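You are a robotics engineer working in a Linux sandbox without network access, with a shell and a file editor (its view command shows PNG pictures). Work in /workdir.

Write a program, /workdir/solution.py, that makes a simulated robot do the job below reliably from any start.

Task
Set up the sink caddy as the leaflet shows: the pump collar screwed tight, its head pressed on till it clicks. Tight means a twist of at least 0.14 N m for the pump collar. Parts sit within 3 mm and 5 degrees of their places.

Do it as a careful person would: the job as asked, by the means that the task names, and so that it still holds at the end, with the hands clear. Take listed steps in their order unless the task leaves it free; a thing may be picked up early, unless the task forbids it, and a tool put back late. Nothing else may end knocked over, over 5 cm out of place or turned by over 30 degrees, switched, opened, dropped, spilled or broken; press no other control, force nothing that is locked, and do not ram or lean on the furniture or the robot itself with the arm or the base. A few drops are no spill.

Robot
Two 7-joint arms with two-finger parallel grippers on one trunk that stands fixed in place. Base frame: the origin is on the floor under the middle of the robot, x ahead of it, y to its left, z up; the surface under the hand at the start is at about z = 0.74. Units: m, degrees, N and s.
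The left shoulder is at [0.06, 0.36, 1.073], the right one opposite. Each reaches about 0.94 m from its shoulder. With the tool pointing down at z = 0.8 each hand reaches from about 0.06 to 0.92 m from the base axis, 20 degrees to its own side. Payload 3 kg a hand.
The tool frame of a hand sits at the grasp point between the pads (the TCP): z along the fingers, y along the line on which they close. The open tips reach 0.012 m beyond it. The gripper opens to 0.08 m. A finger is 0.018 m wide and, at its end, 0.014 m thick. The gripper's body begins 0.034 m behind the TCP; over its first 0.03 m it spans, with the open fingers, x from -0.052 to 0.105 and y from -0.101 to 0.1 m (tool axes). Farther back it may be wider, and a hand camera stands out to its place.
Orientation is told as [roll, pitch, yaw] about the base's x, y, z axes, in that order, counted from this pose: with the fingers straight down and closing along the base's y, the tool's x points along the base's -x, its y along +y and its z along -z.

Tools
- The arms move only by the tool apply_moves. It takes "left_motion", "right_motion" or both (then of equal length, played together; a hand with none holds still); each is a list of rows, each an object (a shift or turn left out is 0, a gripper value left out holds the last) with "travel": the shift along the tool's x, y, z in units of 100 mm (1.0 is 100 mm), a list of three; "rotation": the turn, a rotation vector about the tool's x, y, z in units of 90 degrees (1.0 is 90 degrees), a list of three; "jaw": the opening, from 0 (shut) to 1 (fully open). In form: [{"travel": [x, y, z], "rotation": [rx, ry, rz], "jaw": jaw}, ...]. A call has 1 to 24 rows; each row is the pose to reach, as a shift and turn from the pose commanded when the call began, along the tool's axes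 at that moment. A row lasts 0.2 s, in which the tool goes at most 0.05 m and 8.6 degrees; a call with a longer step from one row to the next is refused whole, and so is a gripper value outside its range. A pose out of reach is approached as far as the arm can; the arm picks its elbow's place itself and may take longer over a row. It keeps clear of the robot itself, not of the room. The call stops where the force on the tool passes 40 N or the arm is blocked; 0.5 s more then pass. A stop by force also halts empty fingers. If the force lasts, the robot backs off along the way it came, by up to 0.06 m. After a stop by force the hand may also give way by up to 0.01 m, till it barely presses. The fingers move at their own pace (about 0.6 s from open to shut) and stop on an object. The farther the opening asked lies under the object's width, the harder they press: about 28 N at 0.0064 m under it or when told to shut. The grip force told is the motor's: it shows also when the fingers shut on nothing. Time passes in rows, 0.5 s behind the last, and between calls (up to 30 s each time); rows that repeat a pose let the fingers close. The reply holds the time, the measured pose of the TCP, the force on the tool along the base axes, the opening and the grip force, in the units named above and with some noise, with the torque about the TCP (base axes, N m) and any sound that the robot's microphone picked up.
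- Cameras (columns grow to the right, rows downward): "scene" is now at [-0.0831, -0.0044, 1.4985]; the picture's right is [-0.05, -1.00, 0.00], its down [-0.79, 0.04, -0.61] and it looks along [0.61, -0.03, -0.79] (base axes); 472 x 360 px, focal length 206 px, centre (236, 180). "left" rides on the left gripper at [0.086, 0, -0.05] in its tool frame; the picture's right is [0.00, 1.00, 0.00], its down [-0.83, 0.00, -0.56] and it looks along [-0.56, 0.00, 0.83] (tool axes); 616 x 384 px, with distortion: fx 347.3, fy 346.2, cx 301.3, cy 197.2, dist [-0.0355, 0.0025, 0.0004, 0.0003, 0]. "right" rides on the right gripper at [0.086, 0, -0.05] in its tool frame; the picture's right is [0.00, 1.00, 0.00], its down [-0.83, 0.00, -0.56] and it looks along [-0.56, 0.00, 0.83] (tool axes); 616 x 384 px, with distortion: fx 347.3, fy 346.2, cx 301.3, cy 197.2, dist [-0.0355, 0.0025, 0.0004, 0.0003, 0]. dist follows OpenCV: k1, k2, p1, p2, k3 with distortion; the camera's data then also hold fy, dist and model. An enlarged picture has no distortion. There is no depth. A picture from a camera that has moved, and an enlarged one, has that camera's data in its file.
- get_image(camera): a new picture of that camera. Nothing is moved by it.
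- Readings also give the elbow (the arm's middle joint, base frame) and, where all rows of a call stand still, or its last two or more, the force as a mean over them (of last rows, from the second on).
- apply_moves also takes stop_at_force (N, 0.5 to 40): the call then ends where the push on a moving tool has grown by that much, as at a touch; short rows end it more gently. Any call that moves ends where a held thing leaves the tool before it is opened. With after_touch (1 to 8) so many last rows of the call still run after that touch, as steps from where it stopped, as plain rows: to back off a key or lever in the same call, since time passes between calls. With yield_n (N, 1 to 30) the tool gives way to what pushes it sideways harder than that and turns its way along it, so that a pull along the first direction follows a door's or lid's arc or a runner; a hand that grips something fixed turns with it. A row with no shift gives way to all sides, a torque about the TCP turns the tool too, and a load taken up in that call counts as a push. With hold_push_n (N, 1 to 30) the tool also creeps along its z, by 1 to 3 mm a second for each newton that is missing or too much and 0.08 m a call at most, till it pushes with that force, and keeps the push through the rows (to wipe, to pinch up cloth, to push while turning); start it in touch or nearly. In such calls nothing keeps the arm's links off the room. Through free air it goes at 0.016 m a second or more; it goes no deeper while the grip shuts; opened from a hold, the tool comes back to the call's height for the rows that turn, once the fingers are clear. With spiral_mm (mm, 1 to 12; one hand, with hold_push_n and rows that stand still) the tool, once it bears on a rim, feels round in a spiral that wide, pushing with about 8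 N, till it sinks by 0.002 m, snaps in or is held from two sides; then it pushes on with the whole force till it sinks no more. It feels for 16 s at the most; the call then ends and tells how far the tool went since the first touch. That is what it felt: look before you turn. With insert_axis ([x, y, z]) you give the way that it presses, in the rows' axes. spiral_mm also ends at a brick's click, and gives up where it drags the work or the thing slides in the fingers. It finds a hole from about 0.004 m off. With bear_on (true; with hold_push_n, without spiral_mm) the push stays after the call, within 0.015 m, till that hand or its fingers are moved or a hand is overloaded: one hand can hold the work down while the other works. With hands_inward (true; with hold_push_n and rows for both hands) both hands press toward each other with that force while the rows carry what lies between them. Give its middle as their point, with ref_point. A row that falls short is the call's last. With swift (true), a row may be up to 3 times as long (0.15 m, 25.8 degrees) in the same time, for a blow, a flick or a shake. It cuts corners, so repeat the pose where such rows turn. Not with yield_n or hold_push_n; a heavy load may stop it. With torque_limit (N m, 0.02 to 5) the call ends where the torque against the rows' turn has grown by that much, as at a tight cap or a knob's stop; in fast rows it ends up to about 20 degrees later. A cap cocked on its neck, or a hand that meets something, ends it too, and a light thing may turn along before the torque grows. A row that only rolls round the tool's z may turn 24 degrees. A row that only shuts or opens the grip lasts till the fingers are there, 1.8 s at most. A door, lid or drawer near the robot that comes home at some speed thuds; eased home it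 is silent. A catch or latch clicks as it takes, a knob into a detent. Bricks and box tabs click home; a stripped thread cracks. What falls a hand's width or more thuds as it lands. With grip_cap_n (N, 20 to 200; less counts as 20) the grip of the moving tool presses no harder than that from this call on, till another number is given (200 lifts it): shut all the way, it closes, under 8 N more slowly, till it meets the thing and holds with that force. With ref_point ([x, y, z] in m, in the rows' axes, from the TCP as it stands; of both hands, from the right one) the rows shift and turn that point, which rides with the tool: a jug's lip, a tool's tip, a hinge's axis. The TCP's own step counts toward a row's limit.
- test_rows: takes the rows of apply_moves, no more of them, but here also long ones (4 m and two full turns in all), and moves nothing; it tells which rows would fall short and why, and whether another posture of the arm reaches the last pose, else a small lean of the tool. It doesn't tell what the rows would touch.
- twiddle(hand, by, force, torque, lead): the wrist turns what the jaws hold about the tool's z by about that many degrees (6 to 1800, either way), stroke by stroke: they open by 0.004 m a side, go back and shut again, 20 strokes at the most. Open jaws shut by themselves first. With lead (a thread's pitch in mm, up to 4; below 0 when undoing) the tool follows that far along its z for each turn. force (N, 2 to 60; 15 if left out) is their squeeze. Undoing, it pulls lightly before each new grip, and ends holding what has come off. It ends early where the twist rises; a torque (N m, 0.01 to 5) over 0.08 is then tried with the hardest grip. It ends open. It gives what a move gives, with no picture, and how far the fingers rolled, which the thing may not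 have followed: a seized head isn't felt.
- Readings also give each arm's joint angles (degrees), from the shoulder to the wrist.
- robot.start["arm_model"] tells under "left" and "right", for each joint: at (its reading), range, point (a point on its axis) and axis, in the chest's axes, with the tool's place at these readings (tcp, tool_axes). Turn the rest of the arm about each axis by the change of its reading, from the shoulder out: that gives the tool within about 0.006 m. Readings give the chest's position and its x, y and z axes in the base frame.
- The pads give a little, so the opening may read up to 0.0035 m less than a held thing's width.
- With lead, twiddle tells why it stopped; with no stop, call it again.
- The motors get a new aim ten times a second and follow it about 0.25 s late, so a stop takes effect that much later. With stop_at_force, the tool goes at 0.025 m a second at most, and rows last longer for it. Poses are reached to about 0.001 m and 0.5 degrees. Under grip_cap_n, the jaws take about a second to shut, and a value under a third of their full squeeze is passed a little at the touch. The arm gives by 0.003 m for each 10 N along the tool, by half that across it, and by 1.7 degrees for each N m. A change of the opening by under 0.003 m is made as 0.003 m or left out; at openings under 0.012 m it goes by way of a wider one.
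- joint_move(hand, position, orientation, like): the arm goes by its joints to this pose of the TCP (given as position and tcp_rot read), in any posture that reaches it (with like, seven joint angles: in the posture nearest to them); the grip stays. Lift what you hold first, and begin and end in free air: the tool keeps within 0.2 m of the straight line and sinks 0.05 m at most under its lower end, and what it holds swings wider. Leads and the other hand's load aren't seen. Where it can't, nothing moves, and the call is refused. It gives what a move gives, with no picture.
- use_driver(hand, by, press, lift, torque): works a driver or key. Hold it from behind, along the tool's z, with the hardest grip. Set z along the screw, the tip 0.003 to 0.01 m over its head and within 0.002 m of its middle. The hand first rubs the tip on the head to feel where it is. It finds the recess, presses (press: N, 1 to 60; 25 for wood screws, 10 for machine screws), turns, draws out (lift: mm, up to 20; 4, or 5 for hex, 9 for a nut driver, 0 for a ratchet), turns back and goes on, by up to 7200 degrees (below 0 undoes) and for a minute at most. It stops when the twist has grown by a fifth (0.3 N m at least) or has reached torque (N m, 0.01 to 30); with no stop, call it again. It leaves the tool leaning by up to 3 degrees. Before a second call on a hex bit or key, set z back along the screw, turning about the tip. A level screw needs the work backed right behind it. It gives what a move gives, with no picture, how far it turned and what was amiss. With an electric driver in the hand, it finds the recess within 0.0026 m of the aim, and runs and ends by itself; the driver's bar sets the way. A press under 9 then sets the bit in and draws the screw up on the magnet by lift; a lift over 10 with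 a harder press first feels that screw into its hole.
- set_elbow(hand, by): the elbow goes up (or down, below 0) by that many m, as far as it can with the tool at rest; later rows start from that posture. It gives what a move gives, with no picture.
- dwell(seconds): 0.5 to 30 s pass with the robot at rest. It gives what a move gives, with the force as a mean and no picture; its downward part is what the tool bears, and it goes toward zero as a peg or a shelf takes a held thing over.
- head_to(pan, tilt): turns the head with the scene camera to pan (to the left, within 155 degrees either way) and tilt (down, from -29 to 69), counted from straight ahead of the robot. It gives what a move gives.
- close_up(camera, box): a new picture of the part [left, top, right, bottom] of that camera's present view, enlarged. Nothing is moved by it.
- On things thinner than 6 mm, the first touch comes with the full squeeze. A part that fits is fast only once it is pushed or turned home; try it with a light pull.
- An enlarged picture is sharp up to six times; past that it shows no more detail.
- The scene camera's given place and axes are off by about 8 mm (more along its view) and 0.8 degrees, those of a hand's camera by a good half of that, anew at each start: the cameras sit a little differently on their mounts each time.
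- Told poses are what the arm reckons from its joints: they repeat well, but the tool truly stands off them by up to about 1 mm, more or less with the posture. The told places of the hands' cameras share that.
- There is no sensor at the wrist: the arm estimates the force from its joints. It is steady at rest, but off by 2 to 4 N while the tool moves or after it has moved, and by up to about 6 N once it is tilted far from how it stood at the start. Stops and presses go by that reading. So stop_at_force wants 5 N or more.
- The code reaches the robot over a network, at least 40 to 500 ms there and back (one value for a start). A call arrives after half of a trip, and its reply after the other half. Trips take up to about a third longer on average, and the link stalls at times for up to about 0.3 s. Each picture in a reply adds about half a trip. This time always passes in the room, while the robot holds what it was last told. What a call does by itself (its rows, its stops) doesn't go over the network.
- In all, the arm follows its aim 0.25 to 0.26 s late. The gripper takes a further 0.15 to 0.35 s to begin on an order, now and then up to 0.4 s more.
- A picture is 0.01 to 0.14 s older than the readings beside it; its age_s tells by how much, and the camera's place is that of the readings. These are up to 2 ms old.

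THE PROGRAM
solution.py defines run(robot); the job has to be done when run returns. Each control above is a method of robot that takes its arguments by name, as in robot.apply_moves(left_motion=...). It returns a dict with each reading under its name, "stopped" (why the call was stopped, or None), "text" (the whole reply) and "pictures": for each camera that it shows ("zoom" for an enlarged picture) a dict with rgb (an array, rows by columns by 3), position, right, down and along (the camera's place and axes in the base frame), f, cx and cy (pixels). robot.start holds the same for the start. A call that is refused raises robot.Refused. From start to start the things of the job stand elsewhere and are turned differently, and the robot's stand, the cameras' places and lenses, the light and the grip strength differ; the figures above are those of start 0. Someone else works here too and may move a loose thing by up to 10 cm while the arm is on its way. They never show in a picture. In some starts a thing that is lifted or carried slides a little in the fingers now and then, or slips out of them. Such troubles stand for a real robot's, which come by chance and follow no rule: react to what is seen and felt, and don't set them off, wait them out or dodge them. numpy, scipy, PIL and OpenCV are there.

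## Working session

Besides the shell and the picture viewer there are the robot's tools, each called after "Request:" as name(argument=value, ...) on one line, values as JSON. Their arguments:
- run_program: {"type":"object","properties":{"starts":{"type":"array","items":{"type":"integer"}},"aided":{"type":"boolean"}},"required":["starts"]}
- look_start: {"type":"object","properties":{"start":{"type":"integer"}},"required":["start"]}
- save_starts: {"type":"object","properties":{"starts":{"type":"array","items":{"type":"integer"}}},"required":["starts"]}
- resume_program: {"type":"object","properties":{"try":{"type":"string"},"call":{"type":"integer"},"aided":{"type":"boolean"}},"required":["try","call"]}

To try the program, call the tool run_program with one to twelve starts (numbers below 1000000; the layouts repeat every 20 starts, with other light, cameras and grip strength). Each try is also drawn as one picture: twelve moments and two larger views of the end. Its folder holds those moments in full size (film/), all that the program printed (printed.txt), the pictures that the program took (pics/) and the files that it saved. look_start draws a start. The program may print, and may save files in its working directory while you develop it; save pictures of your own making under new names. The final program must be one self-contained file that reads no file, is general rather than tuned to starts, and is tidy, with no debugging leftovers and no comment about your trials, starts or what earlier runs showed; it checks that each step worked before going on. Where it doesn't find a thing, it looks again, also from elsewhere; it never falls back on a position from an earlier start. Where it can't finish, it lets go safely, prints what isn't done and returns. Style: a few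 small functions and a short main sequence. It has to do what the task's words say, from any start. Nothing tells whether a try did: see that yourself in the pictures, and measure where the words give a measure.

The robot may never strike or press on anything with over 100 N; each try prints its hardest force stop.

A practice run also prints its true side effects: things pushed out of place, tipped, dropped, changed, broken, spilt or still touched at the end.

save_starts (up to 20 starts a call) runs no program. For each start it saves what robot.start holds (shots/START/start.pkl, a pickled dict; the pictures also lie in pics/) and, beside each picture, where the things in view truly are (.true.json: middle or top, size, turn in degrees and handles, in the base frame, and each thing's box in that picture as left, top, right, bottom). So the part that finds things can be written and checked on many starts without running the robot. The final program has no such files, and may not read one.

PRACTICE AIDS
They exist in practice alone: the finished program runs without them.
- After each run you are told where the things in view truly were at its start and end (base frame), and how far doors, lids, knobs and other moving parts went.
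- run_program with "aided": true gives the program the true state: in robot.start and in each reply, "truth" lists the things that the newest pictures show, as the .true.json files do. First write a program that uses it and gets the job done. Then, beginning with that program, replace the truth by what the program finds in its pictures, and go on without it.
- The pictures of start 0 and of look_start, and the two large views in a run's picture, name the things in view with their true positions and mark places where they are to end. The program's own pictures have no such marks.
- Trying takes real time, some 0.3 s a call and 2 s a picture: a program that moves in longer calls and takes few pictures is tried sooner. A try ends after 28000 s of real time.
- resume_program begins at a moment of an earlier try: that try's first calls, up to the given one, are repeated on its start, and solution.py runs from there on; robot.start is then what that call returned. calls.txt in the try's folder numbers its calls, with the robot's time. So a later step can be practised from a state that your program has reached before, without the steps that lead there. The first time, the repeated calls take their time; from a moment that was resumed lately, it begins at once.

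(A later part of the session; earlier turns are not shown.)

Request:
run_program(starts=[0,2,3,6,8,12])

```text
start 0: the program ran to its end; ended at 746 s after 502 calls; force stops 0; side effects: sc cup is still touched; picture: runs/012_start0/film.png
truly, at the start (base frame, m): sink caddy middle [0.568, -0.198, 0.757], turned -83.0 degrees; cloth rail middle [0.605, 0.23, 0.822], turned 0.0 degrees; drip grid middle [0.387, 0.215, 0.761], turned -160.0 degrees; pink scourer middle [0.505, 0.245, 0.797], turned -90.0 degrees; brush cup middle [0.418, 0.068, 0.759], turned 46.0 degrees; palm brush middle [0.654, 0.26, 0.778], turned -122.0 degrees; amber bottle middle [0.515, 0.048, 0.801], turned 81.0 degrees; pump collar middle [0.705, 0.049, 0.756], turned 158.0 degrees; pump head middle [0.46, -0.072, 0.752], turned -1.0 degrees; caddy parts board middle [0.535, 0.15, 0.789], turned -90.0 degrees; caddy leaflet middle [0.842, -0.09, 0.873], turned -83.0 degrees
truly, at the end (base frame, m): sink caddy middle [0.568, -0.198, 0.757], turned -83.0 degrees; cloth rail middle [0.605, 0.23, 0.822], turned 0.0 degrees; drip grid middle [0.557, -0.199, 0.775], turned 97.0 degrees; pink scourer middle [0.558, -0.203, 0.804], turned -83.0 degrees; brush cup middle [0.567, -0.279, 0.819], turned 96.0 degrees; palm brush middle [0.654, 0.26, 0.778], turned -122.0 degrees; amber bottle middle [0.548, -0.119, 0.803], turned 97.0 degrees; pump collar middle [0.548, -0.119, 0.826], turned 72.0 degrees; pump head middle [0.46, -0.072, 0.752], turned -2.0 degrees; caddy leaflet middle [0.842, -0.09, 0.873], turned -83.0 degrees; caddy parts board middle [0.535, 0.15, 0.789], turned -90.0 degrees
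<run_path>.Trouble: no way for the left arm

start 2: the program ran to its end; ended at 736 s after 480 calls; force stops 1, the hardest at 40 N; side effects: sc cup is still touched; picture: runs/012_start2/film.png
truly, at the start (base frame, m): sink caddy middle [0.579, -0.226, 0.757], turned -100.0 degrees; cloth rail middle [0.655, 0.23, 0.822], turned 0.0 degrees; drip grid middle [0.498, 0.317, 0.773], turned -107.0 degrees; pink scourer middle [0.555, 0.245, 0.797], turned -90.0 degrees; brush cup middle [0.567, 0.098, 0.771], turned 34.0 degrees; palm brush middle [0.714, -0.1, 0.778], turned 101.0 degrees; amber bottle middle [0.45, 0.026, 0.789], turned 55.0 degrees; pump collar middle [0.753, 0.229, 0.756], turned -130.0 degrees; pump head middle [0.455, 0.149, 0.751], turned -92.0 degrees; caddy parts board middle [0.585, 0.15, 0.789], turned -90.0 degrees; caddy leaflet middle [0.89, -0.079, 0.873], turned -88.0 degrees
truly, at the end (base frame, m): sink caddy middle [0.579, -0.226, 0.757], turned -100.0 degrees; cloth rail middle [0.655, 0.23, 0.822], turned 0.0 degrees; drip grid middle [0.569, -0.23, 0.792], turned -107.0 degrees; pink scourer middle [0.586, -0.199, 0.812], turned -67.0 degrees; brush cup middle [0.554, -0.302, 0.818], turned -38.0 degrees; palm brush middle [0.714, -0.1, 0.778], turned 101.0 degrees; amber bottle middle [0.586, -0.127, 0.798], turned 80.0 degrees; pump collar middle [0.782, -0.434, 0.757], turned 150.0 degrees; pump head middle [0.552, -0.197, 0.776], turned -9.0 degrees; caddy leaflet middle [0.89, -0.079, 0.873], turned -88.0 degrees
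<run_path>.Trouble: no way for the left arm

start 3: the program ran to its end; ended at 597 s after 302 calls; force stops 0; side effects: none; picture: runs/012_start3/film.png
truly, at the start (base frame, m): sink caddy middle [0.616, -0.156, 0.757], turned -90.0 degrees; cloth rail middle [0.655, 0.28, 0.822], turned 0.0 degrees; drip grid middle [0.723, 0.224, 0.761], turned -53.0 degrees; pink scourer middle [0.555, 0.295, 0.797], turned -90.0 degrees; brush cup middle [0.48, -0.046, 0.759], turned 19.0 degrees; palm brush middle [0.432, 0.368, 0.761], turned 84.0 degrees; amber bottle middle [0.576, 0.128, 0.801], turned 95.0 degrees; pump collar middle [0.643, 0.142, 0.767], turned 143.0 degrees; pump head middle [0.474, 0.107, 0.751], turned 63.0 degrees; caddy parts board middle [0.585, 0.2, 0.789], turned -90.0 degrees
truly, at the end (base frame, m): sink caddy middle [0.616, -0.156, 0.757], turned -90.0 degrees; drip grid middle [0.451, -0.231, 0.761], turned 12.0 degrees; brush cup middle [0.48, -0.046, 0.759], turned 19.0 degrees; palm brush middle [0.432, 0.368, 0.761], turned 84.0 degrees; amber bottle middle [0.605, -0.077, 0.803], turned 1.0 degrees; pump collar middle [0.605, -0.077, 0.826], turned -45.0 degrees; pump head middle [0.59, -0.077, 0.881], turned -89.0 degrees; caddy parts board middle [0.585, 0.2, 0.789], turned -90.0 degrees
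<run_path>.Trouble: the grid did not come along

start 6: the program ran to its end; ended at 639 s after 396 calls; force stops 0; side effects: none; picture: runs/012_start6/film.png
truly, at the start (base frame, m): sink caddy middle [0.559, -0.135, 0.757], turned -108.0 degrees; cloth rail middle [0.605, 0.33, 0.822], turned 0.0 degrees; drip grid middle [0.516, 0.512, 0.761], turned 111.0 degrees; pink scourer middle [0.505, 0.345, 0.797], turned -90.0 degrees; brush cup middle [0.402, 0.202, 0.759], turned -156.0 degrees; palm brush middle [0.564, 0.44, 0.79], turned -93.0 degrees; amber bottle middle [0.618, 0.084, 0.801], turned 45.0 degrees; pump collar middle [0.528, 0.058, 0.767], turned -87.0 degrees; pump head middle [0.627, 0.171, 0.763], turned 91.0 degrees; caddy parts board middle [0.535, 0.25, 0.789], turned -90.0 degrees; caddy leaflet middle [0.863, 0.019, 0.873], turned -92.0 degrees
truly, at the end (base frame, m): sink caddy middle [0.559, -0.135, 0.757], turned -108.0 degrees; cloth rail middle [0.605, 0.33, 0.822], turned 0.0 degrees; drip grid middle [0.548, -0.131, 0.775], turned -108.0 degrees; pink scourer middle [0.503, 0.345, 0.797], turned -90.0 degrees; brush cup middle [0.402, 0.202, 0.759], turned -156.0 degrees; palm brush middle [0.564, 0.44, 0.79], turned -93.0 degrees; amber bottle middle [0.573, -0.056, 0.803], turned 72.0 degrees; pump collar middle [0.573, -0.056, 0.826], turned 47.0 degrees; pump head middle [0.559, -0.052, 0.882], turned -109.0 degrees
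<run_path>.Trouble: the scourer is not where it was

start 8: the program ran to its end; ended at 60 s after 36 calls; force stops 0; side effects: none; picture: runs/012_start8/film.png
truly, at the start (base frame, m): sink caddy middle [0.52, -0.232, 0.757], turned -81.0 degrees; cloth rail middle [0.555, 0.23, 0.822], turned 0.0 degrees; drip grid middle [0.364, 0.359, 0.768], turned -106.0 degrees; pink scourer middle [0.455, 0.245, 0.797], turned -90.0 degrees; brush cup middle [0.473, 0.379, 0.759], turned -82.0 degrees; palm brush middle [0.613, 0.277, 0.778], turned -107.0 degrees; amber bottle middle [0.512, 0.038, 0.801], turned -126.0 degrees; pump collar middle [0.631, 0.061, 0.755], turned -36.0 degrees; pump head middle [0.621, -0.063, 0.751], turned 72.0 degrees; caddy parts board middle [0.485, 0.15, 0.789], turned -90.0 degrees; caddy leaflet middle [0.795, -0.094, 0.873], turned -87.0 degrees
truly, at the end (base frame, m): sink caddy middle [0.52, -0.232, 0.757], turned -81.0 degrees; cloth rail middle [0.555, 0.23, 0.822], turned 0.0 degrees; drip grid middle [0.364, 0.359, 0.768], turned -106.0 degrees; pink scourer middle [0.455, 0.245, 0.797], turned -90.0 degrees; brush cup middle [0.473, 0.379, 0.759], turned -82.0 degrees; palm brush middle [0.613, 0.277, 0.778], turned -107.0 degrees; amber bottle middle [0.512, 0.038, 0.801], turned -126.0 degrees; pump collar middle [0.631, 0.061, 0.755], turned -36.0 degrees; pump head middle [0.621, -0.063, 0.751], turned 72.0 degrees
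<run_path>.Trouble: no way for the right arm

start 12: the program did not end by itself; ended at 137 s after 57 calls; force stops 0; side effects: none; picture: runs/012_start12/film.png
truly, at the start (base frame, m): sink caddy middle [0.582, -0.224, 0.757], turned -95.0 degrees; cloth rail middle [0.655, 0.23, 0.822], turned 0.0 degrees; drip grid middle [0.529, 0.088, 0.773], turned 178.0 degrees; pink scourer middle [0.555, 0.245, 0.797], turned -90.0 degrees; brush cup middle [0.451, 0.067, 0.759], turned 118.0 degrees; palm brush middle [0.544, 0.393, 0.778], turned 89.0 degrees; amber bottle middle [0.725, 0.243, 0.789], turned 18.0 degrees; pump collar middle [0.515, 0.29, 0.767], turned -105.0 degrees; pump head middle [0.69, 0.077, 0.751], turned -124.0 degrees; caddy parts board middle [0.585, 0.15, 0.789], turned -90.0 degrees; caddy leaflet middle [0.892, -0.08, 0.873], turned -85.0 degrees
truly, at the end (base frame, m): sink caddy middle [0.582, -0.224, 0.757], turned -95.0 degrees; cloth rail middle [0.655, 0.23, 0.822], turned 0.0 degrees; drip grid middle [0.529, 0.088, 0.773], turned 178.0 degrees; pink scourer middle [0.555, 0.245, 0.797], turned -90.0 degrees; brush cup middle [0.451, 0.067, 0.759], turned 118.0 degrees; palm brush middle [0.544, 0.393, 0.778], turned 89.0 degrees; amber bottle middle [0.725, 0.243, 0.789], turned 18.0 degrees; pump collar middle [0.515, 0.29, 0.767], turned -105.0 degrees; pump head middle [0.69, 0.077, 0.751], turned -124.0 degrees
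```

```bash
cd /workdir; for r in 0 2 3 6 8 12; do grep -E "survey|find (lea|boa)|fit (tips|caddy 6)" runs/012_start$r/log.txt | cut -c1-120| tail -6 | grep -v tips; done; tail -3 runs/012_start12/printed.txt;  tail -3 runs/012_start12/log.txt; sed -n '/PLAN collar/,/PLAN grid/p' runs/012_start6/log.txt | grep -v -E "joint|fit caddy" | cut -c1-190
```

```text
  59.2 #35   fit caddy 6 0.73 d [0.0, -0.0, -0.0] [-0.0, 0.0, 0.0] at [0.5682, -0.1979, 0.7568] lean 0.0
  59.2 #35   find board 0.59 [0.5359, 0.1512, 0.789] lean 0
  59.2 #35   find leaflet 0.42 [0.8367, -0.0885, 0.88] lean 0
 113.3 #55 survey [[-1.28, 1.98, 0.92, -0.05, 0.35, 0.11], [-0.74, 2.78, 5.98, -0.06, 0.07, 0.25]] 0.5586 0.331
  65.8 #35   fit caddy 6 0.76 d [0.0, 0.0, -0.0] [0.0, 0.0, -0.0] at [0.5787, -0.2255, 0.7569] lean 0.0
  65.8 #35   find board 0.76 [0.5845, 0.1518, 0.789] lean 0
  65.8 #35   find leaflet 0.41 [0.8838, -0.0771, 0.88] lean 0
 126.0 #57 survey [[2.37, 0.01, -4.45, -0.03, 0.15, -0.07], [-1.28, 3.29, -1.07, 0.19, 0.3, -0.2]] 0.577 0.381
  67.3 #34   fit caddy 6 0.74 d [-0.0, -0.0, 0.0] [0.0, 0.0, -0.0] at [0.6162, -0.1563, 0.7569] lean 0.0
  67.3 #34   find board 0.74 [0.5858, 0.2022, 0.789] lean 0
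  67.3 #34   find leaflet 0.54 [0.8872, -0.0319, 0.88] lean 0
 127.8 #56 survey [[1.91, -3.61, 4.09, 0.13, 0.38, 0.1], [3.3, -0.2, -6.23, -0.03, 0.08, -0.19]] 0.613 0.381
  62.3 #35   fit caddy 6 0.64 d [0.0, 0.0, 0.0] [0.0, -0.0, -0.0] at [0.5587, -0.135, 0.7567] lean 0.0
  62.3 #35   find board 0.62 [0.534, 0.2528, 0.789] lean 0
  62.3 #35   find leaflet 0.55 [0.8554, 0.02, 0.88] lean 0
 121.0 #57 survey [[-5.75, 3.45, -1.53, -0.22, -0.71, 0.24], [5.14, 0.55, 0.12, 0.62, 0.49, 0.03]] 0.6543 0.331
  59.8 #36   find board 0.38 [0.4826, -0.8116, 0.789] lean 0
  59.8 #36   find leaflet 0.43 [0.7914, -0.0966, 0.88] lean 0
    survey(world)
  File "solution.py", line 1404, in survey
    r = _survey(world); note("survey", [np.round(a.mount.offset * [1000, 1000, 1000, 1, 1, 1], 2).tolist() for a in worl
  File "solution.py", line 1163, in survey
  73.8 #35   fit caddy 6 0.74 d [1.2, 2.7, 0.4] [0.0, -0.0, -0.1] at [0.5822, -0.2233, 0.7566] lean 0.0
  73.8 #35   fit caddy 6 0.74 d [0.0, -0.0, -0.0] [0.0, 0.0, 0.0] at [0.5822, -0.2233, 0.7566] lean 0.0
  73.8 #35   find board 0.79 [0.5855, 0.1518, 0.789] lean 0
  73.8 #35   find leaflet 0.44 [1.028, -0.5334, 0.88] lean 0
 137.2 #57   find scourer 0.96 [0.5547, 0.2458, 0.7975] lean 1
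 137.2 #57   fit scourer 14 0.57 d [-0.2, 0.5, -0.2] [1.5, -0.7, -0.6] at [0.5545, 0.2463, 0.7973] lean 0.6
 137.2 #57   fit scourer 14 0.55 d [-0.1, -0.3, 0.1] [0.0, -0.0, -0.2] at [0.5544, 0.2461, 0.7971] lean 0.0
 225.9 #123 PLAN collar left cost 5.6 w 14 tilt 44/45 final 12s
 239.3 #124     apply l 1 jaw  p [0.2997, 0.3799, 1.1799] F [1.5, 0.2, 0.7] w 0.027 0.1  
 245.8 #129   fit collar [42] 0.67 d [-0.2, 0.3, 0.0] [-0.0, -0.3, 0.0] at [0.5275, 0.0582, 0.7682] lean 88.4
 247.6 #130     apply l 3   p [0.5941, 0.0693, 0.7935] F [0.3, 0.4, 1.5] w 0.027 0.1  
 247.6 #130          off [0.7, -0.6, 0.1] [-0.3, 0.1, 0.0]
 249.3 #131     apply l 1  {'stop_at_force': 8} p [0.5764, 0.0672, 0.7752] F [1.0, 0.9, 0.2] w 0.027 0.1  
 249.3 #131          off [-0.1, 0.3, -0.0] [0.3, -0.2, 0.1]
 250.6 #132     apply l 1 jaw  p [0.5763, 0.0672, 0.7751] F [0.9, 1.1, 0.4] w 0.0125 42.0  
 252.2 #133     apply l 5   p [0.5756, 0.0671, 0.8502] F [0.3, 1.0, -0.2] w 0.0125 42.0  
 252.2 #133          off [-0.7, -0.1, 0.1] [-0.0, 0.0, -0.0]
 264.3 #140   fit bottle [43, 44] 0.27 d [0.4, 0.4, 0.2] [0.1, -0.2, 0.0] at [0.5725, -0.0546, 0.8213] lean 1.0
 264.3 #140   fit collar [43, 44] 0.57 d [-0.7, -0.1, 0.1] [0.3, 0.4, -0.0] at [0.5723, -0.0547, 0.9516] lean 0.4
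 264.3 #140 miss [0.82, 0.19, -21.08] 1.1557
 266.4 #141     apply l 3   p [0.5789, -0.052, 0.9802] F [0.7, 0.1, 1.2] w 0.0125 41.7  
 266.4 #141          off [0.3, 0.1, -0.0] [-0.1, -0.3, -0.1]
 268.9 #146   fit bottle [45, 46, 47] 0.34 d [0.4, 0.0, 0.0] [0.0, -0.6, 0.0] at [0.5729, -0.0546, 0.8213] lean 0.4
 268.9 #146   fit collar [45, 46, 47] 0.62 d [-0.1, -0.1, -0.1] [0.2, -0.3, 0.1] at [0.5736, -0.0545, 0.9305] lean 0.6
 268.9 #146 miss [-0.37, -0.06, 0.03] 1.1006
 271.2 #147     apply l 1   p [0.5789, -0.0518, 0.9804] F [0.7, 1.0, 1.0] w 0.0125 42.2  
 271.2 #147          off [-0.1, 0.0, 0.0] [0.0, 0.2, -0.0]
 273.8 #152   fit bottle [48, 49, 50] 0.35 d [-0.1, -0.3, 0.0] [0.0, -0.3, -0.0] at [0.5728, -0.0549, 0.8213] lean 0.1
 273.8 #152   fit collar [48, 49, 50] 0.64 d [0.0, 0.1, -0.1] [-0.0, 0.1, 0.0] at [0.573, -0.0545, 0.9306] lean 0.3
 273.8 #152 miss [-0.18, -0.43, -0.09] 0.6207
 276.0 #153     apply l 1   p [0.5779, -0.0523, 0.9804] F [1.2, 0.7, 1.4] w 0.0125 42.0  
 276.0 #153          off [-0.6, -0.1, -0.0] [-0.0, 0.3, -0.0]
 278.5 #158   fit bottle [51, 52, 53] 0.37 d [-0.0, -0.1, 0.0] [-0.0, -0.0, -0.0] at [0.5728, -0.055, 0.8213] lean 0.0
 278.5 #158   fit collar [51, 52, 53] 0.64 d [0.1, 0.1, 0.1] [-0.1, -0.1, 0.0] at [0.5721, -0.0549, 0.9305] lean 0.2
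 278.5 #158 miss [0.65, -0.14, 0.03] 0.8813
 280.8 #159     apply l 1   p [0.579, -0.0522, 0.9803] F [1.4, -0.1, 2.1] w 0.0125 42.5  
 280.8 #159          off [0.6, 0.3, -0.1] [0.0, -0.3, 0.0]
 283.3 #164   fit bottle [54, 55, 56] 0.36 d [0.0, 0.1, 0.1] [0.1, -0.1, -0.0] at [0.5728, -0.055, 0.8214] lean 0.1
 283.3 #164   fit collar [54, 55, 56] 0.63 d [-0.1, -0.0, -0.0] [-0.1, 0.0, 0.1] at [0.5736, -0.0548, 0.9304] lean 0.3
 283.3 #164 miss [-0.77, -0.29, 0.21] 1.1115
 285.4 #165     apply l 1   p [0.5781, -0.0533, 0.9804] F [0.9, 0.7, 2.2] w 0.0125 42.0  
 285.4 #165          off [-0.3, -0.8, -0.1] [-0.0, -0.3, -0.0]
 287.1 #166     apply l 5  {'stop_at_force': 6} p [0.5783, -0.0533, 0.9733] F [1.0, 1.2, 3.0] w 0.0125 42.4  
 287.1 #166          off [0.2, 0.0, -0.1] [-0.0, -0.0, 0.0]
 291.3 #167     apply l 18  {'stop_at_force': 6} p [0.5779, -0.0523, 0.9041] F [0.0, -0.5, 2.1] w 0.0125 42.1  
 291.3 #167          off [-0.4, 1.0, -0.3] [-0.1, 0.4, -0.0]
 293.4 #168     apply l 7  {'stop_at_force': 6} p [0.5779, -0.0524, 0.8948] F [0.6, -0.3, 1.7] w 0.0125 41.9  
 293.4 #168          off [0.0, -0.1, 0.7] [-0.0, 0.1, -0.0]
 293.4 #168 short collar -0.0037
 296.1 #172     apply l 1 jaw  p [0.578, -0.0524, 0.895] F [0.7, -0.2, 1.8] w 0.0265 0.0  
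 297.7 #173     apply l 5   p [0.6215, -0.03, 0.9436] F [0.0, 0.1, 0.7] w 0.0265 0.1  
 297.7 #173          off [-0.8, -0.7, -0.5] [-0.0, -0.1, 0.1]
 300.5 #179   fit collar [59, 60, 61, 62] 0.33 d [0.4, -0.5, 1.8] [0.0, -0.8, -0.0] at [0.5725, -0.0556, 0.847] lean 0.6
 300.5 #179 rel collar [-80.5, -11.6, 123.7] [0.5, -0.1, 44.8]
 312.5 #183     apply r 1 jaw  p [0.3001, -0.5001, 1.15] F [2.4, 0.4, 3.5] w 0.046 0.0  
 318.2 #188   fit collar [64] 0.32 d [1.1, 0.6, 0.1] [-0.1, 0.1, -0.0] at [0.5736, -0.055, 0.847] lean 0.5
 323.0 #189     apply r 3  {'stop_at_force': 8} p [0.5734, -0.0545, 0.8735] F [1.6, 0.3, 1.3] w 0.046 0.0  
 323.0 #189          off [0.0, 0.4, 0.2] [0.1, -0.0, 0.1]
 387.0 #190     twidd r 0  {'by': 720, 'force': 20, 'torque': 0.2, 'lead': 3} p [0.5727, -0.0551, 0.8686] F [1.9, -0.1, 1.1] w 0.0484 0.1 the twist at the wrist rose to the torque asked for 
 387.0 #190 t: 387.0
left_position: [0.3003, 0.3801, 1.1804]
left_tcp_rot: [0.0, 0.2, 0.1]
left_force: [1.0, 1.5, 0.3]
left_mean force: [1.03, 1.52, 0.27]
left_moment: [-0.35, 0.27, -0.13]
left_gripper_width: 0.0265
left_finger_force: 0.1
left_elbow: [-0.171, 0.366, 1.3038]
right_position: [0.5727, -0.0551, 0.8686]
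right_tcp_rot: [0.6, -0.3, 58.1]
right_force: [1.9, -0.1, 1.1]
right_mean force: [2.0, -0.07, 1.03]
right_moment: [0.02, 0.35, -0.02]
right_gripper_width: 0.0484
right_finger_force: 0.1
right_elbow: [0.2428, -0.2641, 1.3261]
chest position: [0.0001, 0.0, 1.0731]
chest axes: [[1.0, 0.0, 0.0], [0.0, 1.0, 0.0], [0.0, 0.0, 1.0]]
head pan, tilt: [12.8, 49.2]
fingers rolled: 701.0
strokes: 7
stopped: the twist at the wrist rose to the torque asked for
 389.7 #193     apply r 1 jaw  p [0.5727, -0.0551, 0.8686] F [1.9, 0.0, 1.0] w 0.0454 0.0  
 391.5 #194     apply r 5   p [0.5732, -0.056, 0.9386] F [2.9, 1.2, 1.5] w 0.0454 0.0  
 391.5 #194          off [0.1, -0.2, 0.0] [-0.0, -0.0, 0.0]
 399.1 #202   fit collar [66, 67, 68, 69] 0.27 d [-0.8, -1.7, -0.8] [2.0, -0.7, -0.0] at [0.5718, -0.0573, 0.8462] lean 2.3
 399.1 #202 rel collar [-78.1, -11.8, 122.9] [1.4, 1.8, 44.7]
 409.0 #206 PLAN head left cost 1.9 w 25 tilt 30/30 final 2s
 412.6 #207     apply l 1 jaw  p [0.2997, 0.3798, 1.1801] F [2.1, 1.8, -1.3] w 0.0385 0.0  
 418.6 #212   fit head [71] 0.72 d [-0.7, 0.0, 0.1] [-0.1, 0.2, 0.4] at [0.625, 0.1706, 0.7633] lean 0.2
 420.5 #213     apply l 3   p [0.6256, 0.1679, 0.7909] F [1.9, 0.9, 0.9] w 0.0385 0.0  
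 420.5 #213          off [-0.4, 1.0, -0.5] [0.2, 0.0, 0.1]
 422.1 #214     apply l 1  {'stop_at_force': 8} p [0.6142, 0.1697, 0.7696] F [0.3, 0.8, 1.6] w 0.0385 0.2  
 422.1 #214          off [0.4, -0.1, -0.2] [-0.3, -0.1, 0.0]
 423.4 #215     apply l 1 jaw  p [0.6142, 0.1697, 0.7697] F [0.3, 0.5, 1.6] w 0.0231 42.0  
 425.0 #216     apply l 5   p [0.6139, 0.169, 0.8449] F [0.9, 1.1, 0.0] w 0.0231 41.6  
 425.0 #216          off [-0.3, -0.7, 0.2] [-0.1, 0.0, 0.1]
 437.4 #225   fit collar [72, 73, 74, 75] 0.26 d [0.5, 0.4, 0.4] [-0.2, 0.1, 0.0] at [0.5722, -0.0569, 0.8466] lean 2.1
 437.4 #225   fit head [72, 73, 74, 75] 0.76 d [-0.7, 0.4, 0.5] [1.7, 3.1, -0.1] at [0.5581, -0.0545, 0.9387] lean 3.3
 437.4 #225 miss [0.62, 0.25, -20.56] 1.3307
 440.6 #226     apply l 3   p [0.5692, -0.0575, 0.9245] F [1.4, 1.5, 1.5] w 0.0231 42.0  
 440.6 #226          off [-0.4, -0.3, 0.1] [0.1, 0.0, -0.4]
 443.4 #232   fit collar [76, 77, 78, 79] 0.31 d [0.5, 1.2, 0.2] [-0.2, 0.1, -0.0] at [0.5727, -0.0557, 0.8468] lean 1.8
 443.4 #232   fit head [76, 77, 78, 79] 0.76 d [0.1, -0.1, 0.3] [-0.0, -0.1, -0.1] at [0.5586, -0.0544, 0.9183] lean 0.1
 443.4 #232 miss [0.82, 1.56, -0.26] 1.9236
 446.2 #233     apply l 1   p [0.5701, -0.0559, 0.9246] F [1.6, 2.1, 1.9] w 0.0231 42.3  
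 446.2 #233          off [-0.0, -0.2, 0.4] [0.1, -0.1, 0.1]
 449.0 #239   fit collar [80, 81, 82, 83] 0.33 d [0.1, 0.5, -0.0] [-0.0, 0.0, 0.0] at [0.5728, -0.0552, 0.8467] lean 1.8
 449.0 #239   fit head [80, 81, 82, 83] 0.76 d [0.0, -0.0, 0.1] [-0.0, 0.0, -0.0] at [0.5594, -0.0532, 0.9185] lean 0.1
 449.0 #239 miss [0.15, 0.85, -0.48] 0.9084
 451.5 #240     apply l 1   p [0.5698, -0.0551, 0.9247] F [1.8, 2.1, 1.7] w 0.0231 42.3  
 451.5 #240          off [-0.5, 0.0, 0.6] [-0.0, -0.0, 0.0]
 454.2 #246   fit collar [84, 85, 86, 87] 0.31 d [-0.0, 0.1, -0.1] [0.0, 0.0, 0.0] at [0.5728, -0.0552, 0.8466] lean 1.8
 454.2 #246   fit head [84, 85, 86, 87] 0.75 d [-0.0, 0.0, -0.0] [0.0, 0.1, -0.0] at [0.5591, -0.0523, 0.9184] lean 0.1
 454.2 #246 miss [0.47, -0.0, -0.52] 0.4805
 457.4 #247     apply l 5  {'stop_at_force': 6} p [0.5702, -0.0552, 0.9176] F [0.4, 0.9, 1.3] w 0.0231 42.0  
 457.4 #247          off [0.4, -0.1, 0.0] [-0.0, -0.0, 0.0]
 458.3 #248     apply l 1  {'stop_at_force': 6} p [0.5704, -0.055, 0.9143] F [0.6, 1.2, -0.3] w 0.0231 41.4  
 458.3 #248          off [0.2, 0.2, -0.8] [-0.1, 0.0, -0.1]
 460.3 #249     apply l 7  {'stop_at_force': 6} p [0.5703, -0.0552, 0.9045] F [2.4, -0.3, -0.2] w 0.0231 42.1  
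 460.3 #249          off [-0.1, -0.2, 0.2] [0.1, -0.0, 0.1]
 460.3 #249 short head -0.0046
 463.4 #250     apply l 12  {'hold_push_n': 28} p [0.5712, -0.0555, 0.8878] F [0.9, 2.5, 28.8] w 0.0231 42.2  {'heard': 'snap'}
 466.5 #254     apply l 1 jaw  p [0.5711, -0.0554, 0.8878] F [1.7, -1.5, 1.9] w 0.0382 0.2  
 468.1 #255     apply l 5   p [0.5377, -0.0349, 0.9312] F [0.7, 0.5, 0.6] w 0.0382 0.0  
 468.1 #255          off [-0.1, -0.4, -14.5] [0.8, 0.7, 0.0]
 470.9 #261   fit head [90, 91, 92, 93] 0.65 d [0.3, 1.0, 0.1] [1.9, -0.7, -1.3] at [0.5608, -0.0518, 0.8816] lean 1.7
 470.9 #261 rel head [-80.0, -9.9, 131.1] [0.7, 1.6, -1.3]
 481.1 #264 PLAN grid left cost 2.7 w 3 tilt 0/0 final 0s
```

```bash
cd /workdir; for r in 0 2 3 6; do echo == $r; grep -E "PLAN|short|rel |TROUBLE|heard|left the tool|twidd|passed" runs/012_start$r/log.txt | sed -E 's/apply.*w 0/w 0/; s/twidd.*p \[/twiddle [/' | cut -c1-130; done; sed -n '/PLAN bottle/,/PLAN collar/p' runs/012_start6/log.txt | grep -v -E "joint" | cut -c1-150 | sed -n 12,60p; tail -12 runs/012_start12/printed.txt
```

```text
== 0
 113.3 #55 PLAN bottle right cost 0.7 w 50 tilt 0/0 final 3s
 191.6 #100 short bottle 0.0003
 198.5 #111 rel bottle [-80.6, -11.6, 14.3] [-0.4, -0.3, -179.8]
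 207.0 #114 PLAN collar left cost 4.7 w 14 tilt 21/15 [0.401, -0.2653] 11s
 252.0 #136 PLAN collar right cost 2.3 w 33 tilt 45/45 final 8s
 313.5 #181 short collar 0.0018
 320.3 #191 rel collar [-80.9, -11.8, 106.9] [-0.3, 0.0, -32.1]
 393.3 #203     twiddle [0.5481, -0.1195, 0.8513] F [0.5, -0.8, -1.4] w 0.0508 0.1 the twist at the wrist rose to the torque asked
 406.1 #215 rel collar [-80.6, -11.0, 101.3] [0.5, -0.4, -32.2]
 417.5 #219 PLAN head right cost 3.8 w 25 tilt 26/45 final 1s
 471.5 #269 short head 0.0022
 482.7 #281 rel head [-77.0, -7.0, 128.8] [-2.9, 0.4, -0.2]
 490.8 #284 PLAN grid right cost 1.4 w 3 tilt 0/0 final 0s
 517.4 #301 TROUBLE joint_move was refused: it found no way there; nothing moved
 519.7 #303 TROUBLE joint_move was refused: it found no way there; nothing moved
 520.9 #305 TROUBLE joint_move was refused: it found no way there; nothing moved
 521.9 #307 TROUBLE joint_move was refused: it found no way there; nothing moved
 560.0 #347 short grid -0.001
 566.8 #358 rel grid [-0.5, -12.0, 13.3] [-0.9, -0.5, -179.9]
 579.9 #362 PLAN scourer left cost 1.2 w 30 tilt 15/15 [0.401, -0.35] 1s
 615.0 #384 PLAN scourer right cost 0.8 w 68 tilt 15/15 final 0s
 648.5 #411     w 0.0597 2.8  the held thing left the tool 
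 668.0 #434 short scourer 0.0302
 703.1 #473 short scourer -0.0034
 709.9 #484 rel scourer [-0.7, -13.4, 16.4] [0.9, -0.0, 2.6]
 722.3 #489 PLAN cup right cost 0.7 w 54 tilt 0/0 final 3s
 746.4 #502 TROUBLE no way for the left arm
== 2
 126.0 #57 PLAN bottle right cost 0.6 w 50 tilt 0/0 final 3s
 211.9 #101 short bottle 0.0199
 244.0 #133 short bottle 0.02
 252.8 #144 rel bottle [-80.8, -12.1, 35.0] [-2.7, -0.5, -89.2]
 263.5 #148 PLAN collar left cost 2.5 w 33 tilt 30/60 final 8s
 317.7 #175 short collar 0.0209
 326.1 #185 rel collar [-79.4, -8.8, 148.8] [-0.4, -0.6, 89.1]
 354.0 #196     twiddle [0.5852, -0.1457, 0.8998] F [-0.6, 0.6, -1.6] w 0.0 7.6 the jaws are shut, and hold nothing {'fingers roll
 366.7 #207 rel collar [-78.8, -8.5, 148.7] [0.5, -0.0, 89.1]
 376.6 #210 PLAN head left cost 0.7 w 25 tilt 0/0 final 3s
 400.5 #224 TROUBLE joint_move was refused: it found no way there; nothing moved
 436.2 #256 short head -0.0039
 448.1 #268 rel head [-77.3, -8.1, 103.5] [-0.9, 0.3, -0.1]
 453.4 #270 TROUBLE joint_move was refused: it found no way there; nothing moved
 464.1 #274 PLAN grid right cost 2.7 w 3 tilt 0/0 final 0s
 510.3 #301     w 0.004 38.9  the force on the tool passed its limit at 40 N (the reading 
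 542.0 #330 short grid 0.0187
 581.1 #367 short grid 0.0222
 590.1 #378 rel grid [2.1, -13.3, 36.5] [0.4, -0.3, -0.2]
 601.6 #382 PLAN scourer right cost 2.4 w 30 tilt 30/30 final 0s
 615.6 #391     w 0.0158 13.9  the held thing left the tool 
 624.9 #396 TROUBLE joint_move was refused: it found no way there; nothing moved
 667.9 #432 short scourer 0.0262
 690.7 #452 short scourer 0.0273
 699.4 #463 rel scourer [-0.4, -14.1, 68.2] [-1.1, 0.7, 0.6]
 711.4 #467 PLAN cup right cost 1.5 w 54 tilt 0/0 final 3s
 736.1 #480 TROUBLE no way for the left arm
== 3
 127.8 #56 PLAN bottle left cost 0.7 w 50 tilt 0/0 final 2s
 202.0 #89 short bottle 0.0201
 213.3 #98 short bottle -0.0
 221.7 #109 rel bottle [-80.2, -10.9, 14.0] [0.2, 0.1, 89.7]
 232.0 #112 PLAN collar left cost 5.7 w 18 tilt 15/0 [0.451, -0.2453] 12s
 278.0 #134 PLAN collar right cost 2.3 w 33 tilt 45/45 final 8s
 347.9 #178 short collar 0.0013
 356.4 #189 rel collar [-79.7, -10.8, 107.2] [1.2, -0.4, -43.4]
 440.7 #200     twiddle [0.6046, -0.0761, 0.8517] F [0.2, 1.3, -0.9] w 0.0508 0.1 the twist at the wrist rose to the torque asked 
 454.5 #212 rel collar [-79.0, -11.7, 104.8] [0.3, 2.4, -43.6]
 465.7 #216 PLAN head left cost 0.8 w 25 tilt 0/0 final 4s
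 517.9 #253 short head 0.0044
 521.1 #254     w 0.0248 31.6  {'heard': 'snap'}
 530.1 #265 rel head [-79.6, -10.7, 130.9] [-0.4, -0.5, 0.1]
 542.1 #269 PLAN grid left cost 1.0 w 3 tilt 15/15 [0.451, -0.23] 0s
 580.8 #292 PLAN grid left cost 1.3 w 3 tilt 0/0 final 0s
 597.2 #302     w 0.0 24.7  the held thing left the tool 
 597.2 #302 TROUBLE the grid did not come along
== 6
 121.0 #57 PLAN bottle left cost 0.6 w 50 tilt 0/0 final 3s
 201.6 #101 short bottle 0.0197
 208.2 #108 short bottle 0.0194
 215.3 #119 rel bottle [-80.1, -12.5, 31.7] [-1.1, -0.4, 0.2]
 225.9 #123 PLAN collar left cost 5.6 w 14 tilt 44/45 final 12s
 293.4 #168 short collar -0.0037
 300.5 #179 rel collar [-80.5, -11.6, 123.7] [0.5, -0.1, 44.8]
 387.0 #190     twiddle [0.5727, -0.0551, 0.8686] F [1.9, -0.1, 1.1] w 0.0484 0.1 the twist at the wrist rose to the torque asked 
 399.1 #202 rel collar [-78.1, -11.8, 122.9] [1.4, 1.8, 44.7]
 409.0 #206 PLAN head left cost 1.9 w 25 tilt 30/30 final 2s
 460.3 #249 short head -0.0046
 463.4 #250     w 0.0231 42.2  {'heard': 'snap'}
 470.9 #261 rel head [-80.0, -9.9, 131.1] [0.7, 1.6, -1.3]
 481.1 #264 PLAN grid left cost 2.7 w 3 tilt 0/0 final 0s
 542.3 #317 short grid 0.0154
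 578.9 #356 short grid -0.0003
 586.1 #367 rel grid [-0.5, -11.7, 13.7] [-0.6, 0.5, -0.3]
 596.5 #370 PLAN scourer left cost 1.0 w 30 tilt 0/0 [0.401, -0.29] 1s
 607.2 #378     w 0.0202 4.4  the held thing left the tool 
 631.7 #391 PLAN scourer right cost 0.9 w 68 tilt 15/15 final 0s
 638.8 #396 TROUBLE the scourer is not where it was
 178.3 #75   fit bottle [17, 18, 19] 0.81 d [0.2, 0.3, -0.1] [0.0, 0.9, 0.6] at [0.5724, -0.0553, 0.8479] lean 1.1
 178.3 #75 miss [0.32, -0.28, -20.78] 1.4236
 180.9 #76     apply l 3   p [0.573, -0.0558, 0.8481] F [1.2, 0.8, -1.1] w 0.0501 41.6  
 180.9 #76          off [0.2, -0.3, 0.2] [-0.1, 0.2, 0.3]
 183.5 #81   fit caddy [20, 21, 22] 0.72 d [0.0, -0.1, -0.0] [-0.0, -0.0, 0.0] at [0.5586, -0.1351, 0.7566] lean 0.0
 183.5 #81   fit bottle [20, 21, 22] 0.84 d [0.1, 0.1, 0.1] [0.0, 0.3, 0.2] at [0.5728, -0.0558, 0.8275] lean 0.5
 183.5 #81 miss [-0.1, 0.13, -0.39] 0.6998
 185.7 #82     apply l 1   p [0.572, -0.0561, 0.848] F [1.2, 0.2, -0.2] w 0.0501 41.6  
 185.7 #82          off [-0.7, -0.4, 0.2] [0.1, -0.3, -0.3]
 188.2 #87   fit caddy [23, 24, 25] 0.72 d [-0.2, -0.1, 0.3] [-0.0, -0.0, 0.0] at [0.5585, -0.1353, 0.7569] lean 0.0
 188.2 #87   fit bottle [23, 24, 25] 0.85 d [0.0, 0.0, -0.0] [0.1, -0.0, -0.0] at [0.5721, -0.0559, 0.8272] lean 0.4
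 188.2 #87 miss [0.39, 0.12, 0.26] 0.7844
 190.4 #88     apply l 1   p [0.5731, -0.0555, 0.8471] F [0.6, 0.5, -0.5] w 0.0501 41.8  
 190.4 #88          off [0.6, 0.3, -1.1] [0.1, 0.2, 0.2]
 192.9 #93   fit caddy [26, 27, 28] 0.72 d [-0.1, 0.2, -0.0] [-0.0, -0.0, 0.0] at [0.5584, -0.1351, 0.7569] lean 0.0
 192.9 #93   fit bottle [26, 27, 28] 0.85 d [-0.0, 0.1, -0.1] [0.0, -0.0, 0.2] at [0.5729, -0.0553, 0.8271] lean 0.2
 192.9 #93 miss [-0.53, -0.28, 0.29] 0.8282
 195.1 #94     apply l 1   p [0.5722, -0.0557, 0.8476] F [1.4, 1.8, -1.8] w 0.0501 41.4  
 195.1 #94          off [-0.2, -0.1, -0.7] [-0.1, -0.3, -0.2]
 197.7 #99   fit caddy [29, 30, 31] 0.73 d [-0.0, 0.0, -0.1] [0.0, -0.0, -0.0] at [0.5584, -0.1351, 0.7568] lean 0.0
 197.7 #99   fit bottle [29, 30, 31] 0.84 d [-0.0, 0.0, 0.3] [-0.1, -0.1, 0.1] at [0.5721, -0.0557, 0.8276] lean 0.4
 197.7 #99 miss [0.34, 0.19, -0.27] 0.6495
 199.8 #100     apply l 1   p [0.572, -0.0558, 0.8483] F [1.7, 1.9, -2.6] w 0.0501 41.5  
 199.8 #100          off [-0.5, -0.1, 0.4] [-0.2, -0.3, 0.1]
 201.6 #101     apply l 5  {'stop_at_force': 6} p [0.5726, -0.056, 0.8436] F [0.6, 0.7, 0.6] w 0.0501 41.6  the force on the tool changed by as much a
 201.6 #101 short bottle 0.0197
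 202.5 #102     apply l 1   p [0.5724, -0.0557, 0.848] F [1.2, 0.6, -1.0] w 0.0501 42.1  
 202.5 #102          off [-0.2, 0.3, 0.4] [-0.0, 0.0, 0.0]
 205.0 #107   fit caddy [32, 33, 34] 0.72 d [0.1, -0.0, 0.0] [-0.0, -0.0, -0.0] at [0.5585, -0.1351, 0.7569] lean 0.1
 205.0 #107   fit bottle [32, 33, 34] 0.84 d [0.0, -0.0, -0.2] [0.0, 0.0, -0.1] at [0.5726, -0.0557, 0.827] lean 0.2
 205.0 #107 miss [-0.0, 0.11, -0.65] 0.2776
 208.2 #108     apply l 5  {'stop_at_force': 6} p [0.5725, -0.056, 0.8435] F [1.2, 0.4, 1.1] w 0.0501 41.6  the force on the tool changed by as much a
 208.2 #108 short bottle 0.0194
 210.9 #112     apply l 1 jaw  p [0.5726, -0.0559, 0.8434] F [1.5, 0.3, 0.4] w 0.0631 0.0  
 212.5 #113     apply l 5   p [0.5714, -0.0551, 0.9132] F [1.8, 0.1, -0.2] w 0.0631 0.0  
 212.5 #113          off [0.1, 0.4, -0.2] [-0.0, -0.0, 0.0]
 215.3 #119   fit bottle [37, 38, 39, 40] 0.37 d [-0.5, 0.9, -1.6] [-0.1, 1.4, 0.2] at [0.5721, -0.055, 0.8211] lean 1.2
 215.3 #119   fit caddy [37, 38, 39, 40] 0.69 d [-0.0, -0.0, -0.0] [-0.0, -0.0, 0.0] at [0.5585, -0.1351, 0.7569] lean 0.1
 215.3 #119 rel bottle [-80.1, -12.5, 31.7] [-1.1, -0.4, 0.2]
 225.9 #123 PLAN collar left cost 5.6 w 14 tilt 44/45 final 12s
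```

```bash
cd /workdir; grep -E "(find|fit) head" runs/012_start0/log.txt | head -8| cut -c1-150; sed -n '/PLAN head/,/miss/p' runs/012_start0/log.txt | grep -v off | cut -c1-150;  sed -n '/PLAN grid/,$p' runs/012_start3/log.txt | grep -v -E "off|File|  \^|  ~" | cut -c1-150 | head -42; grep -B3 -A3 REFUSED runs/012_start0/log.txt | grep -v TROUB | cut -c1-100; tail -8 runs/012_start12/printed.txt; cat runs/012_start12/log.txt | tail -5
```

```text
 113.3 #55   find head 0.62 [0.8874, -0.4013, 0.7539] lean 26
 113.3 #55   fit head 14 0.41 d [-0.5, 0.1, -0.2] [-0.7, 0.1, 0.3] at [0.8869, -0.4012, 0.7537] lean 25.8
 426.9 #225   fit head [70] 0.34 d [0.7, -0.4, 0.0] [-0.2, 0.3, 0.7] at [0.8876, -0.4016, 0.7537] lean 26.1
 443.8 #237   fit head [71, 72, 73] 0.15 d [1.1, -0.9, 0.5] [0.5, 0.7, -0.0] at [0.5358, -0.1223, 0.9193] lean 0.7
 449.1 #244   fit head [74, 75, 76, 77] 0.20 d [-1.0, 0.8, 0.5] [0.8, 0.7, -0.1] at [0.5339, -0.1204, 0.8975] lean 1.1
 454.0 #251   fit head [78, 79, 80, 81] 0.18 d [-0.8, 0.6, 0.8] [0.7, 0.9, -0.1] at [0.5339, -0.1201, 0.8974] lean 1.1
 459.3 #258   fit head [82, 83, 84, 85] 0.23 d [-0.8, 0.5, -0.9] [2.1, 2.9, -0.1] at [0.5337, -0.1204, 0.8955] lean 3.6
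 464.7 #265   fit head [86, 87, 88, 89] 0.28 d [-0.8, 0.6, 4.2] [0.6, 1.2, 0.4] at [0.5341, -0.1201, 0.9015] lean 1.6
 417.5 #219 PLAN head right cost 3.8 w 25 tilt 26/45 final 1s
 420.8 #220     apply r 1 jaw  p [0.3003, -0.4995, 1.1498] F [1.9, 1.2, -2.0] w 0.0376 0.0  
 423.4 #221     joint r 0   p [0.6343, -0.5006, 1.1167] F [-0.5, 1.2, -0.4] w 0.0376 0.0  
 425.9 #222     joint r 0   p [0.8592, -0.4371, 0.8317] F [1.7, 1.8, -1.8] w 0.0376 0.1  
 426.9 #225   fit head [70] 0.34 d [0.7, -0.4, 0.0] [-0.2, 0.3, 0.7] at [0.8876, -0.4016, 0.7537] lean 26.1
 428.6 #226     apply r 3   p [0.8742, -0.4233, 0.7915] F [0.9, 1.2, -1.6] w 0.0376 0.0  
 430.2 #227     apply r 1  {'stop_at_force': 8} p [0.8827, -0.4165, 0.7676] F [1.4, 0.9, -2.0] w 0.0376 0.1  
 431.4 #228     apply r 1 jaw  p [0.8826, -0.4164, 0.768] F [0.4, 1.3, -2.0] w 0.0 21.7  
 433.0 #229     apply r 5   p [0.8829, -0.4167, 0.8429] F [1.8, 1.8, -1.8] w 0.0 21.9  
 435.0 #230     joint r 0   p [0.7824, -0.4169, 0.8832] F [3.3, 1.7, -2.4] w 0.0 22.1  
 438.3 #231     joint r 0   p [0.5518, -0.1227, 0.9311] F [-1.0, -0.5, -6.0] w 0.0 22.1  
 441.4 #232     joint l 0   p [0.5105, -0.0081, 1.0393] F [-1.2, -2.2, -0.4] w 0.0267 0.0  
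 443.8 #237   fit caddy [71, 72, 73] 0.68 d [0.1, -0.2, -0.0] [-0.0, -0.0, -0.0] at [0.5682, -0.1985, 0.7567] lean 0.0
 443.8 #237   fit collar [71, 72, 73] 0.65 d [0.0, -0.2, -0.2] [0.1, -0.1, 0.0] at [0.5481, -0.1198, 0.8255] lean 0.6
 443.8 #237   fit head [71, 72, 73] 0.15 d [1.1, -0.9, 0.5] [0.5, 0.7, -0.0] at [0.5358, -0.1223, 0.9193] lean 0.7
 443.8 #237 miss [-1.16, 1.23, -22.41] 1.9453
 542.1 #269 PLAN grid left cost 1.0 w 3 tilt 15/15 [0.451, -0.23] 0s
 543.7 #270     apply l 1 jaw  p [0.3, 0.3801, 1.1804] F [1.0, -0.2, -1.6] w 0.0157 0.1  
 546.4 #271     joint l 0   p [0.5845, 0.3382, 1.1539] F [-1.9, 2.1, 0.6] w 0.0157 0.0  
 548.9 #272     joint l 0   p [0.7674, 0.2358, 0.8413] F [-0.7, 0.7, 0.8] w 0.0157 0.0  
 550.2 #275   fit grid [90] 0.78 d [-0.3, -0.2, -0.0] [0.6, 0.5, 0.1] at [0.7226, 0.224, 0.7608] lean 0.7
 552.6 #276     apply l 3   p [0.761, 0.2442, 0.7985] F [-1.0, 0.8, 1.7] w 0.0157 0.1  
 554.4 #277     apply l 1  {'stop_at_force': 8} p [0.7564, 0.2496, 0.7734] F [-1.0, 1.1, 2.3] w 0.0157 0.2  
 555.8 #278     apply l 1 jaw  p [0.7565, 0.2496, 0.7736] F [-0.8, 1.2, 1.3] w 0.0038 31.1  
 557.6 #279     apply l 5   p [0.781, 0.2389, 0.8427] F [-1.2, 2.8, -0.6] w 0.0038 30.5  
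 560.5 #280     joint l 0   p [0.5156, 0.0254, 0.8617] F [-0.2, 0.0, -1.2] w 0.0038 31.3  
 562.8 #281     joint l 0   p [0.4343, -0.0808, 0.8502] F [-1.2, 0.4, 0.1] w 0.0038 31.3  
 564.5 #282     joint l 0   p [0.4511, -0.1875, 0.7987] F [-2.0, 1.3, -0.6] w 0.0038 30.7  
 565.7 #285   fit grid [91, 92] 0.75 d [1.6, 0.2, -0.8] [-0.4, 0.5, -0.6] at [0.4528, -0.2294, 0.7853] lean 0.5
 568.9 #286     apply l 2   p [0.449, -0.1878, 0.7828] F [-1.8, 0.7, -0.1] w 0.0038 30.7  
 570.0 #287     apply l 2  {'stop_at_force': 6} p [0.4491, -0.188, 0.7816] F [-2.1, 1.2, 0.0] w 0.0038 30.9  
 572.2 #288     apply l 7  {'stop_at_force': 6} p [0.4493, -0.1884, 0.7738] F [-1.6, 2.7, 3.9] w 0.0038 31.7  
 573.8 #289     apply l 1 jaw  p [0.4493, -0.1883, 0.7737] F [-1.0, 1.5, -0.5] w 0.0161 0.1  
 575.6 #290     apply l 5   p [0.4671, -0.1883, 0.8382] F [-1.5, -0.3, -2.8] w 0.0161 0.0  
 578.3 #291     joint l 0   p [0.5118, 0.1438, 1.1301] F [-1.2, 0.1, -2.0] w 0.0161 0.1  
 580.8 #292     joint l 0   p [0.2999, 0.3802, 1.1801] F [1.5, -0.6, -0.6] w 0.0161 0.0  
 580.8 #292 PLAN grid left cost 1.3 w 3 tilt 0/0 final 0s
 582.0 #293     apply l 1 jaw  p [0.3, 0.3802, 1.1802] F [1.5, -0.6, -0.5] w 0.0161 0.0  
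 585.2 #294     joint l 0   p [0.5074, 0.1483, 1.1178] F [-1.1, 0.0, 0.2] w 0.0161 0.1  
 587.6 #295     joint l 0   p [0.4509, -0.1872, 0.8427] F [-2.4, -0.3, 1.1] w 0.0161 0.0  
 588.8 #298   fit grid [94] 0.74 d [-1.1, 0.0, -0.1] [-0.1, -0.0, 0.6] at [0.4501, -0.2305, 0.7599] lean 0.4
 591.2 #299     apply l 3   p [0.4498, -0.1881, 0.7981] F [-2.2, -0.7, 0.5] w 0.0161 0.0  
 593.8 #300     apply l 1  {'stop_at_force': 8} p [0.4499, -0.1881, 0.772] F [-2.3, -0.9, 0.7] w 0.0161 0.0  
 595.1 #301     apply l 1 jaw  p [0.4499, -0.188, 0.772] F [-2.2, -0.8, 0.7] w 0.0038 31.4  
 597.2 #302     apply l 5   p [0.4506, -0.188, 0.847] F [-0.7, 0.8, -2.4] w 0.0 24.7  the held thing left the tool 
 597.2 #302 TROUBLE the grid did not come along
Traceback (most recent call last):
<run_path>.Trouble: the grid did not come along
 597.2 #302 END ['bottle', 'collar', 'head'] cpu 120
 514.3 #299     joint r 0   p [0.5987, -0.1953, 0.8329] F [1.3, 1.5, -2.2] w 0.004 27.7  
 517.4 #300     joint l 0   p [0.2405, 0.1475, 1.0401] F [2.9, 1.7, 1.5] w 0.0267 0.0  
 517.4 #301 REFUSED joint_move was refused: it found no way there; nothing moved
 519.7 #302     joint l 0   p [0.3503, -0.138, 0.9185] F [0.8, -0.6, 0.4] w 0.0267 0.0  
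 519.7 #303 REFUSED joint_move was refused: it found no way there; nothing moved
 520.9 #304     joint l 0   p [0.3689, -0.185, 0.8981] F [0.8, -1.0, -0.1] w 0.0267 0.0  
 520.9 #305 REFUSED joint_move was refused: it found no way there; nothing moved
 521.9 #306     joint l 0   p [0.3779, -0.209, 0.888] F [1.2, -0.6, -0.8] w 0.0267 0.1  
 521.9 #307 REFUSED joint_move was refused: it found no way there; nothing moved
 523.6 #308     joint l 0   p [0.4042, -0.161, 0.8443] F [1.5, -2.1, -0.6] w 0.0267 0.0  
 525.1 #309     joint l 0   p [0.3882, -0.165, 0.8783] F [0.9, -2.7, 0.0] w 0.0267 0.1  
 527.6 #315   fit caddy [98, 99, 100, 101] 0.70 d [-0.1, 0.7, 0.2] [0.0, 0.0, -0.0] at [0.5681, -0.1
 137.2 #57   fit rail 14 0.49 d [0.2, -0.4, 0.6] [0.0, -0.3, 0.1] at [0.6551, 0.2315, 0.8233] lean 0.3
 137.2 #57   fit rail 14 0.49 d [-0.2, -0.1, -0.0] [0.0, -0.0, 0.0] at [0.6549, 0.2314, 0.8232] lean 0.0
 137.2 #57   find scourer 0.96 [0.5547, 0.2458, 0.7975] lean 1
 137.2 #57   fit scourer 14 0.57 d [-0.2, 0.5, -0.2] [1.5, -0.7, -0.6] at [0.5545, 0.2463, 0.7973] lean 0.6
 137.2 #57   fit scourer 14 0.55 d [-0.1, -0.3, 0.1] [0.0, -0.0, -0.2] at [0.5544, 0.2461, 0.7971] lean 0.0
```

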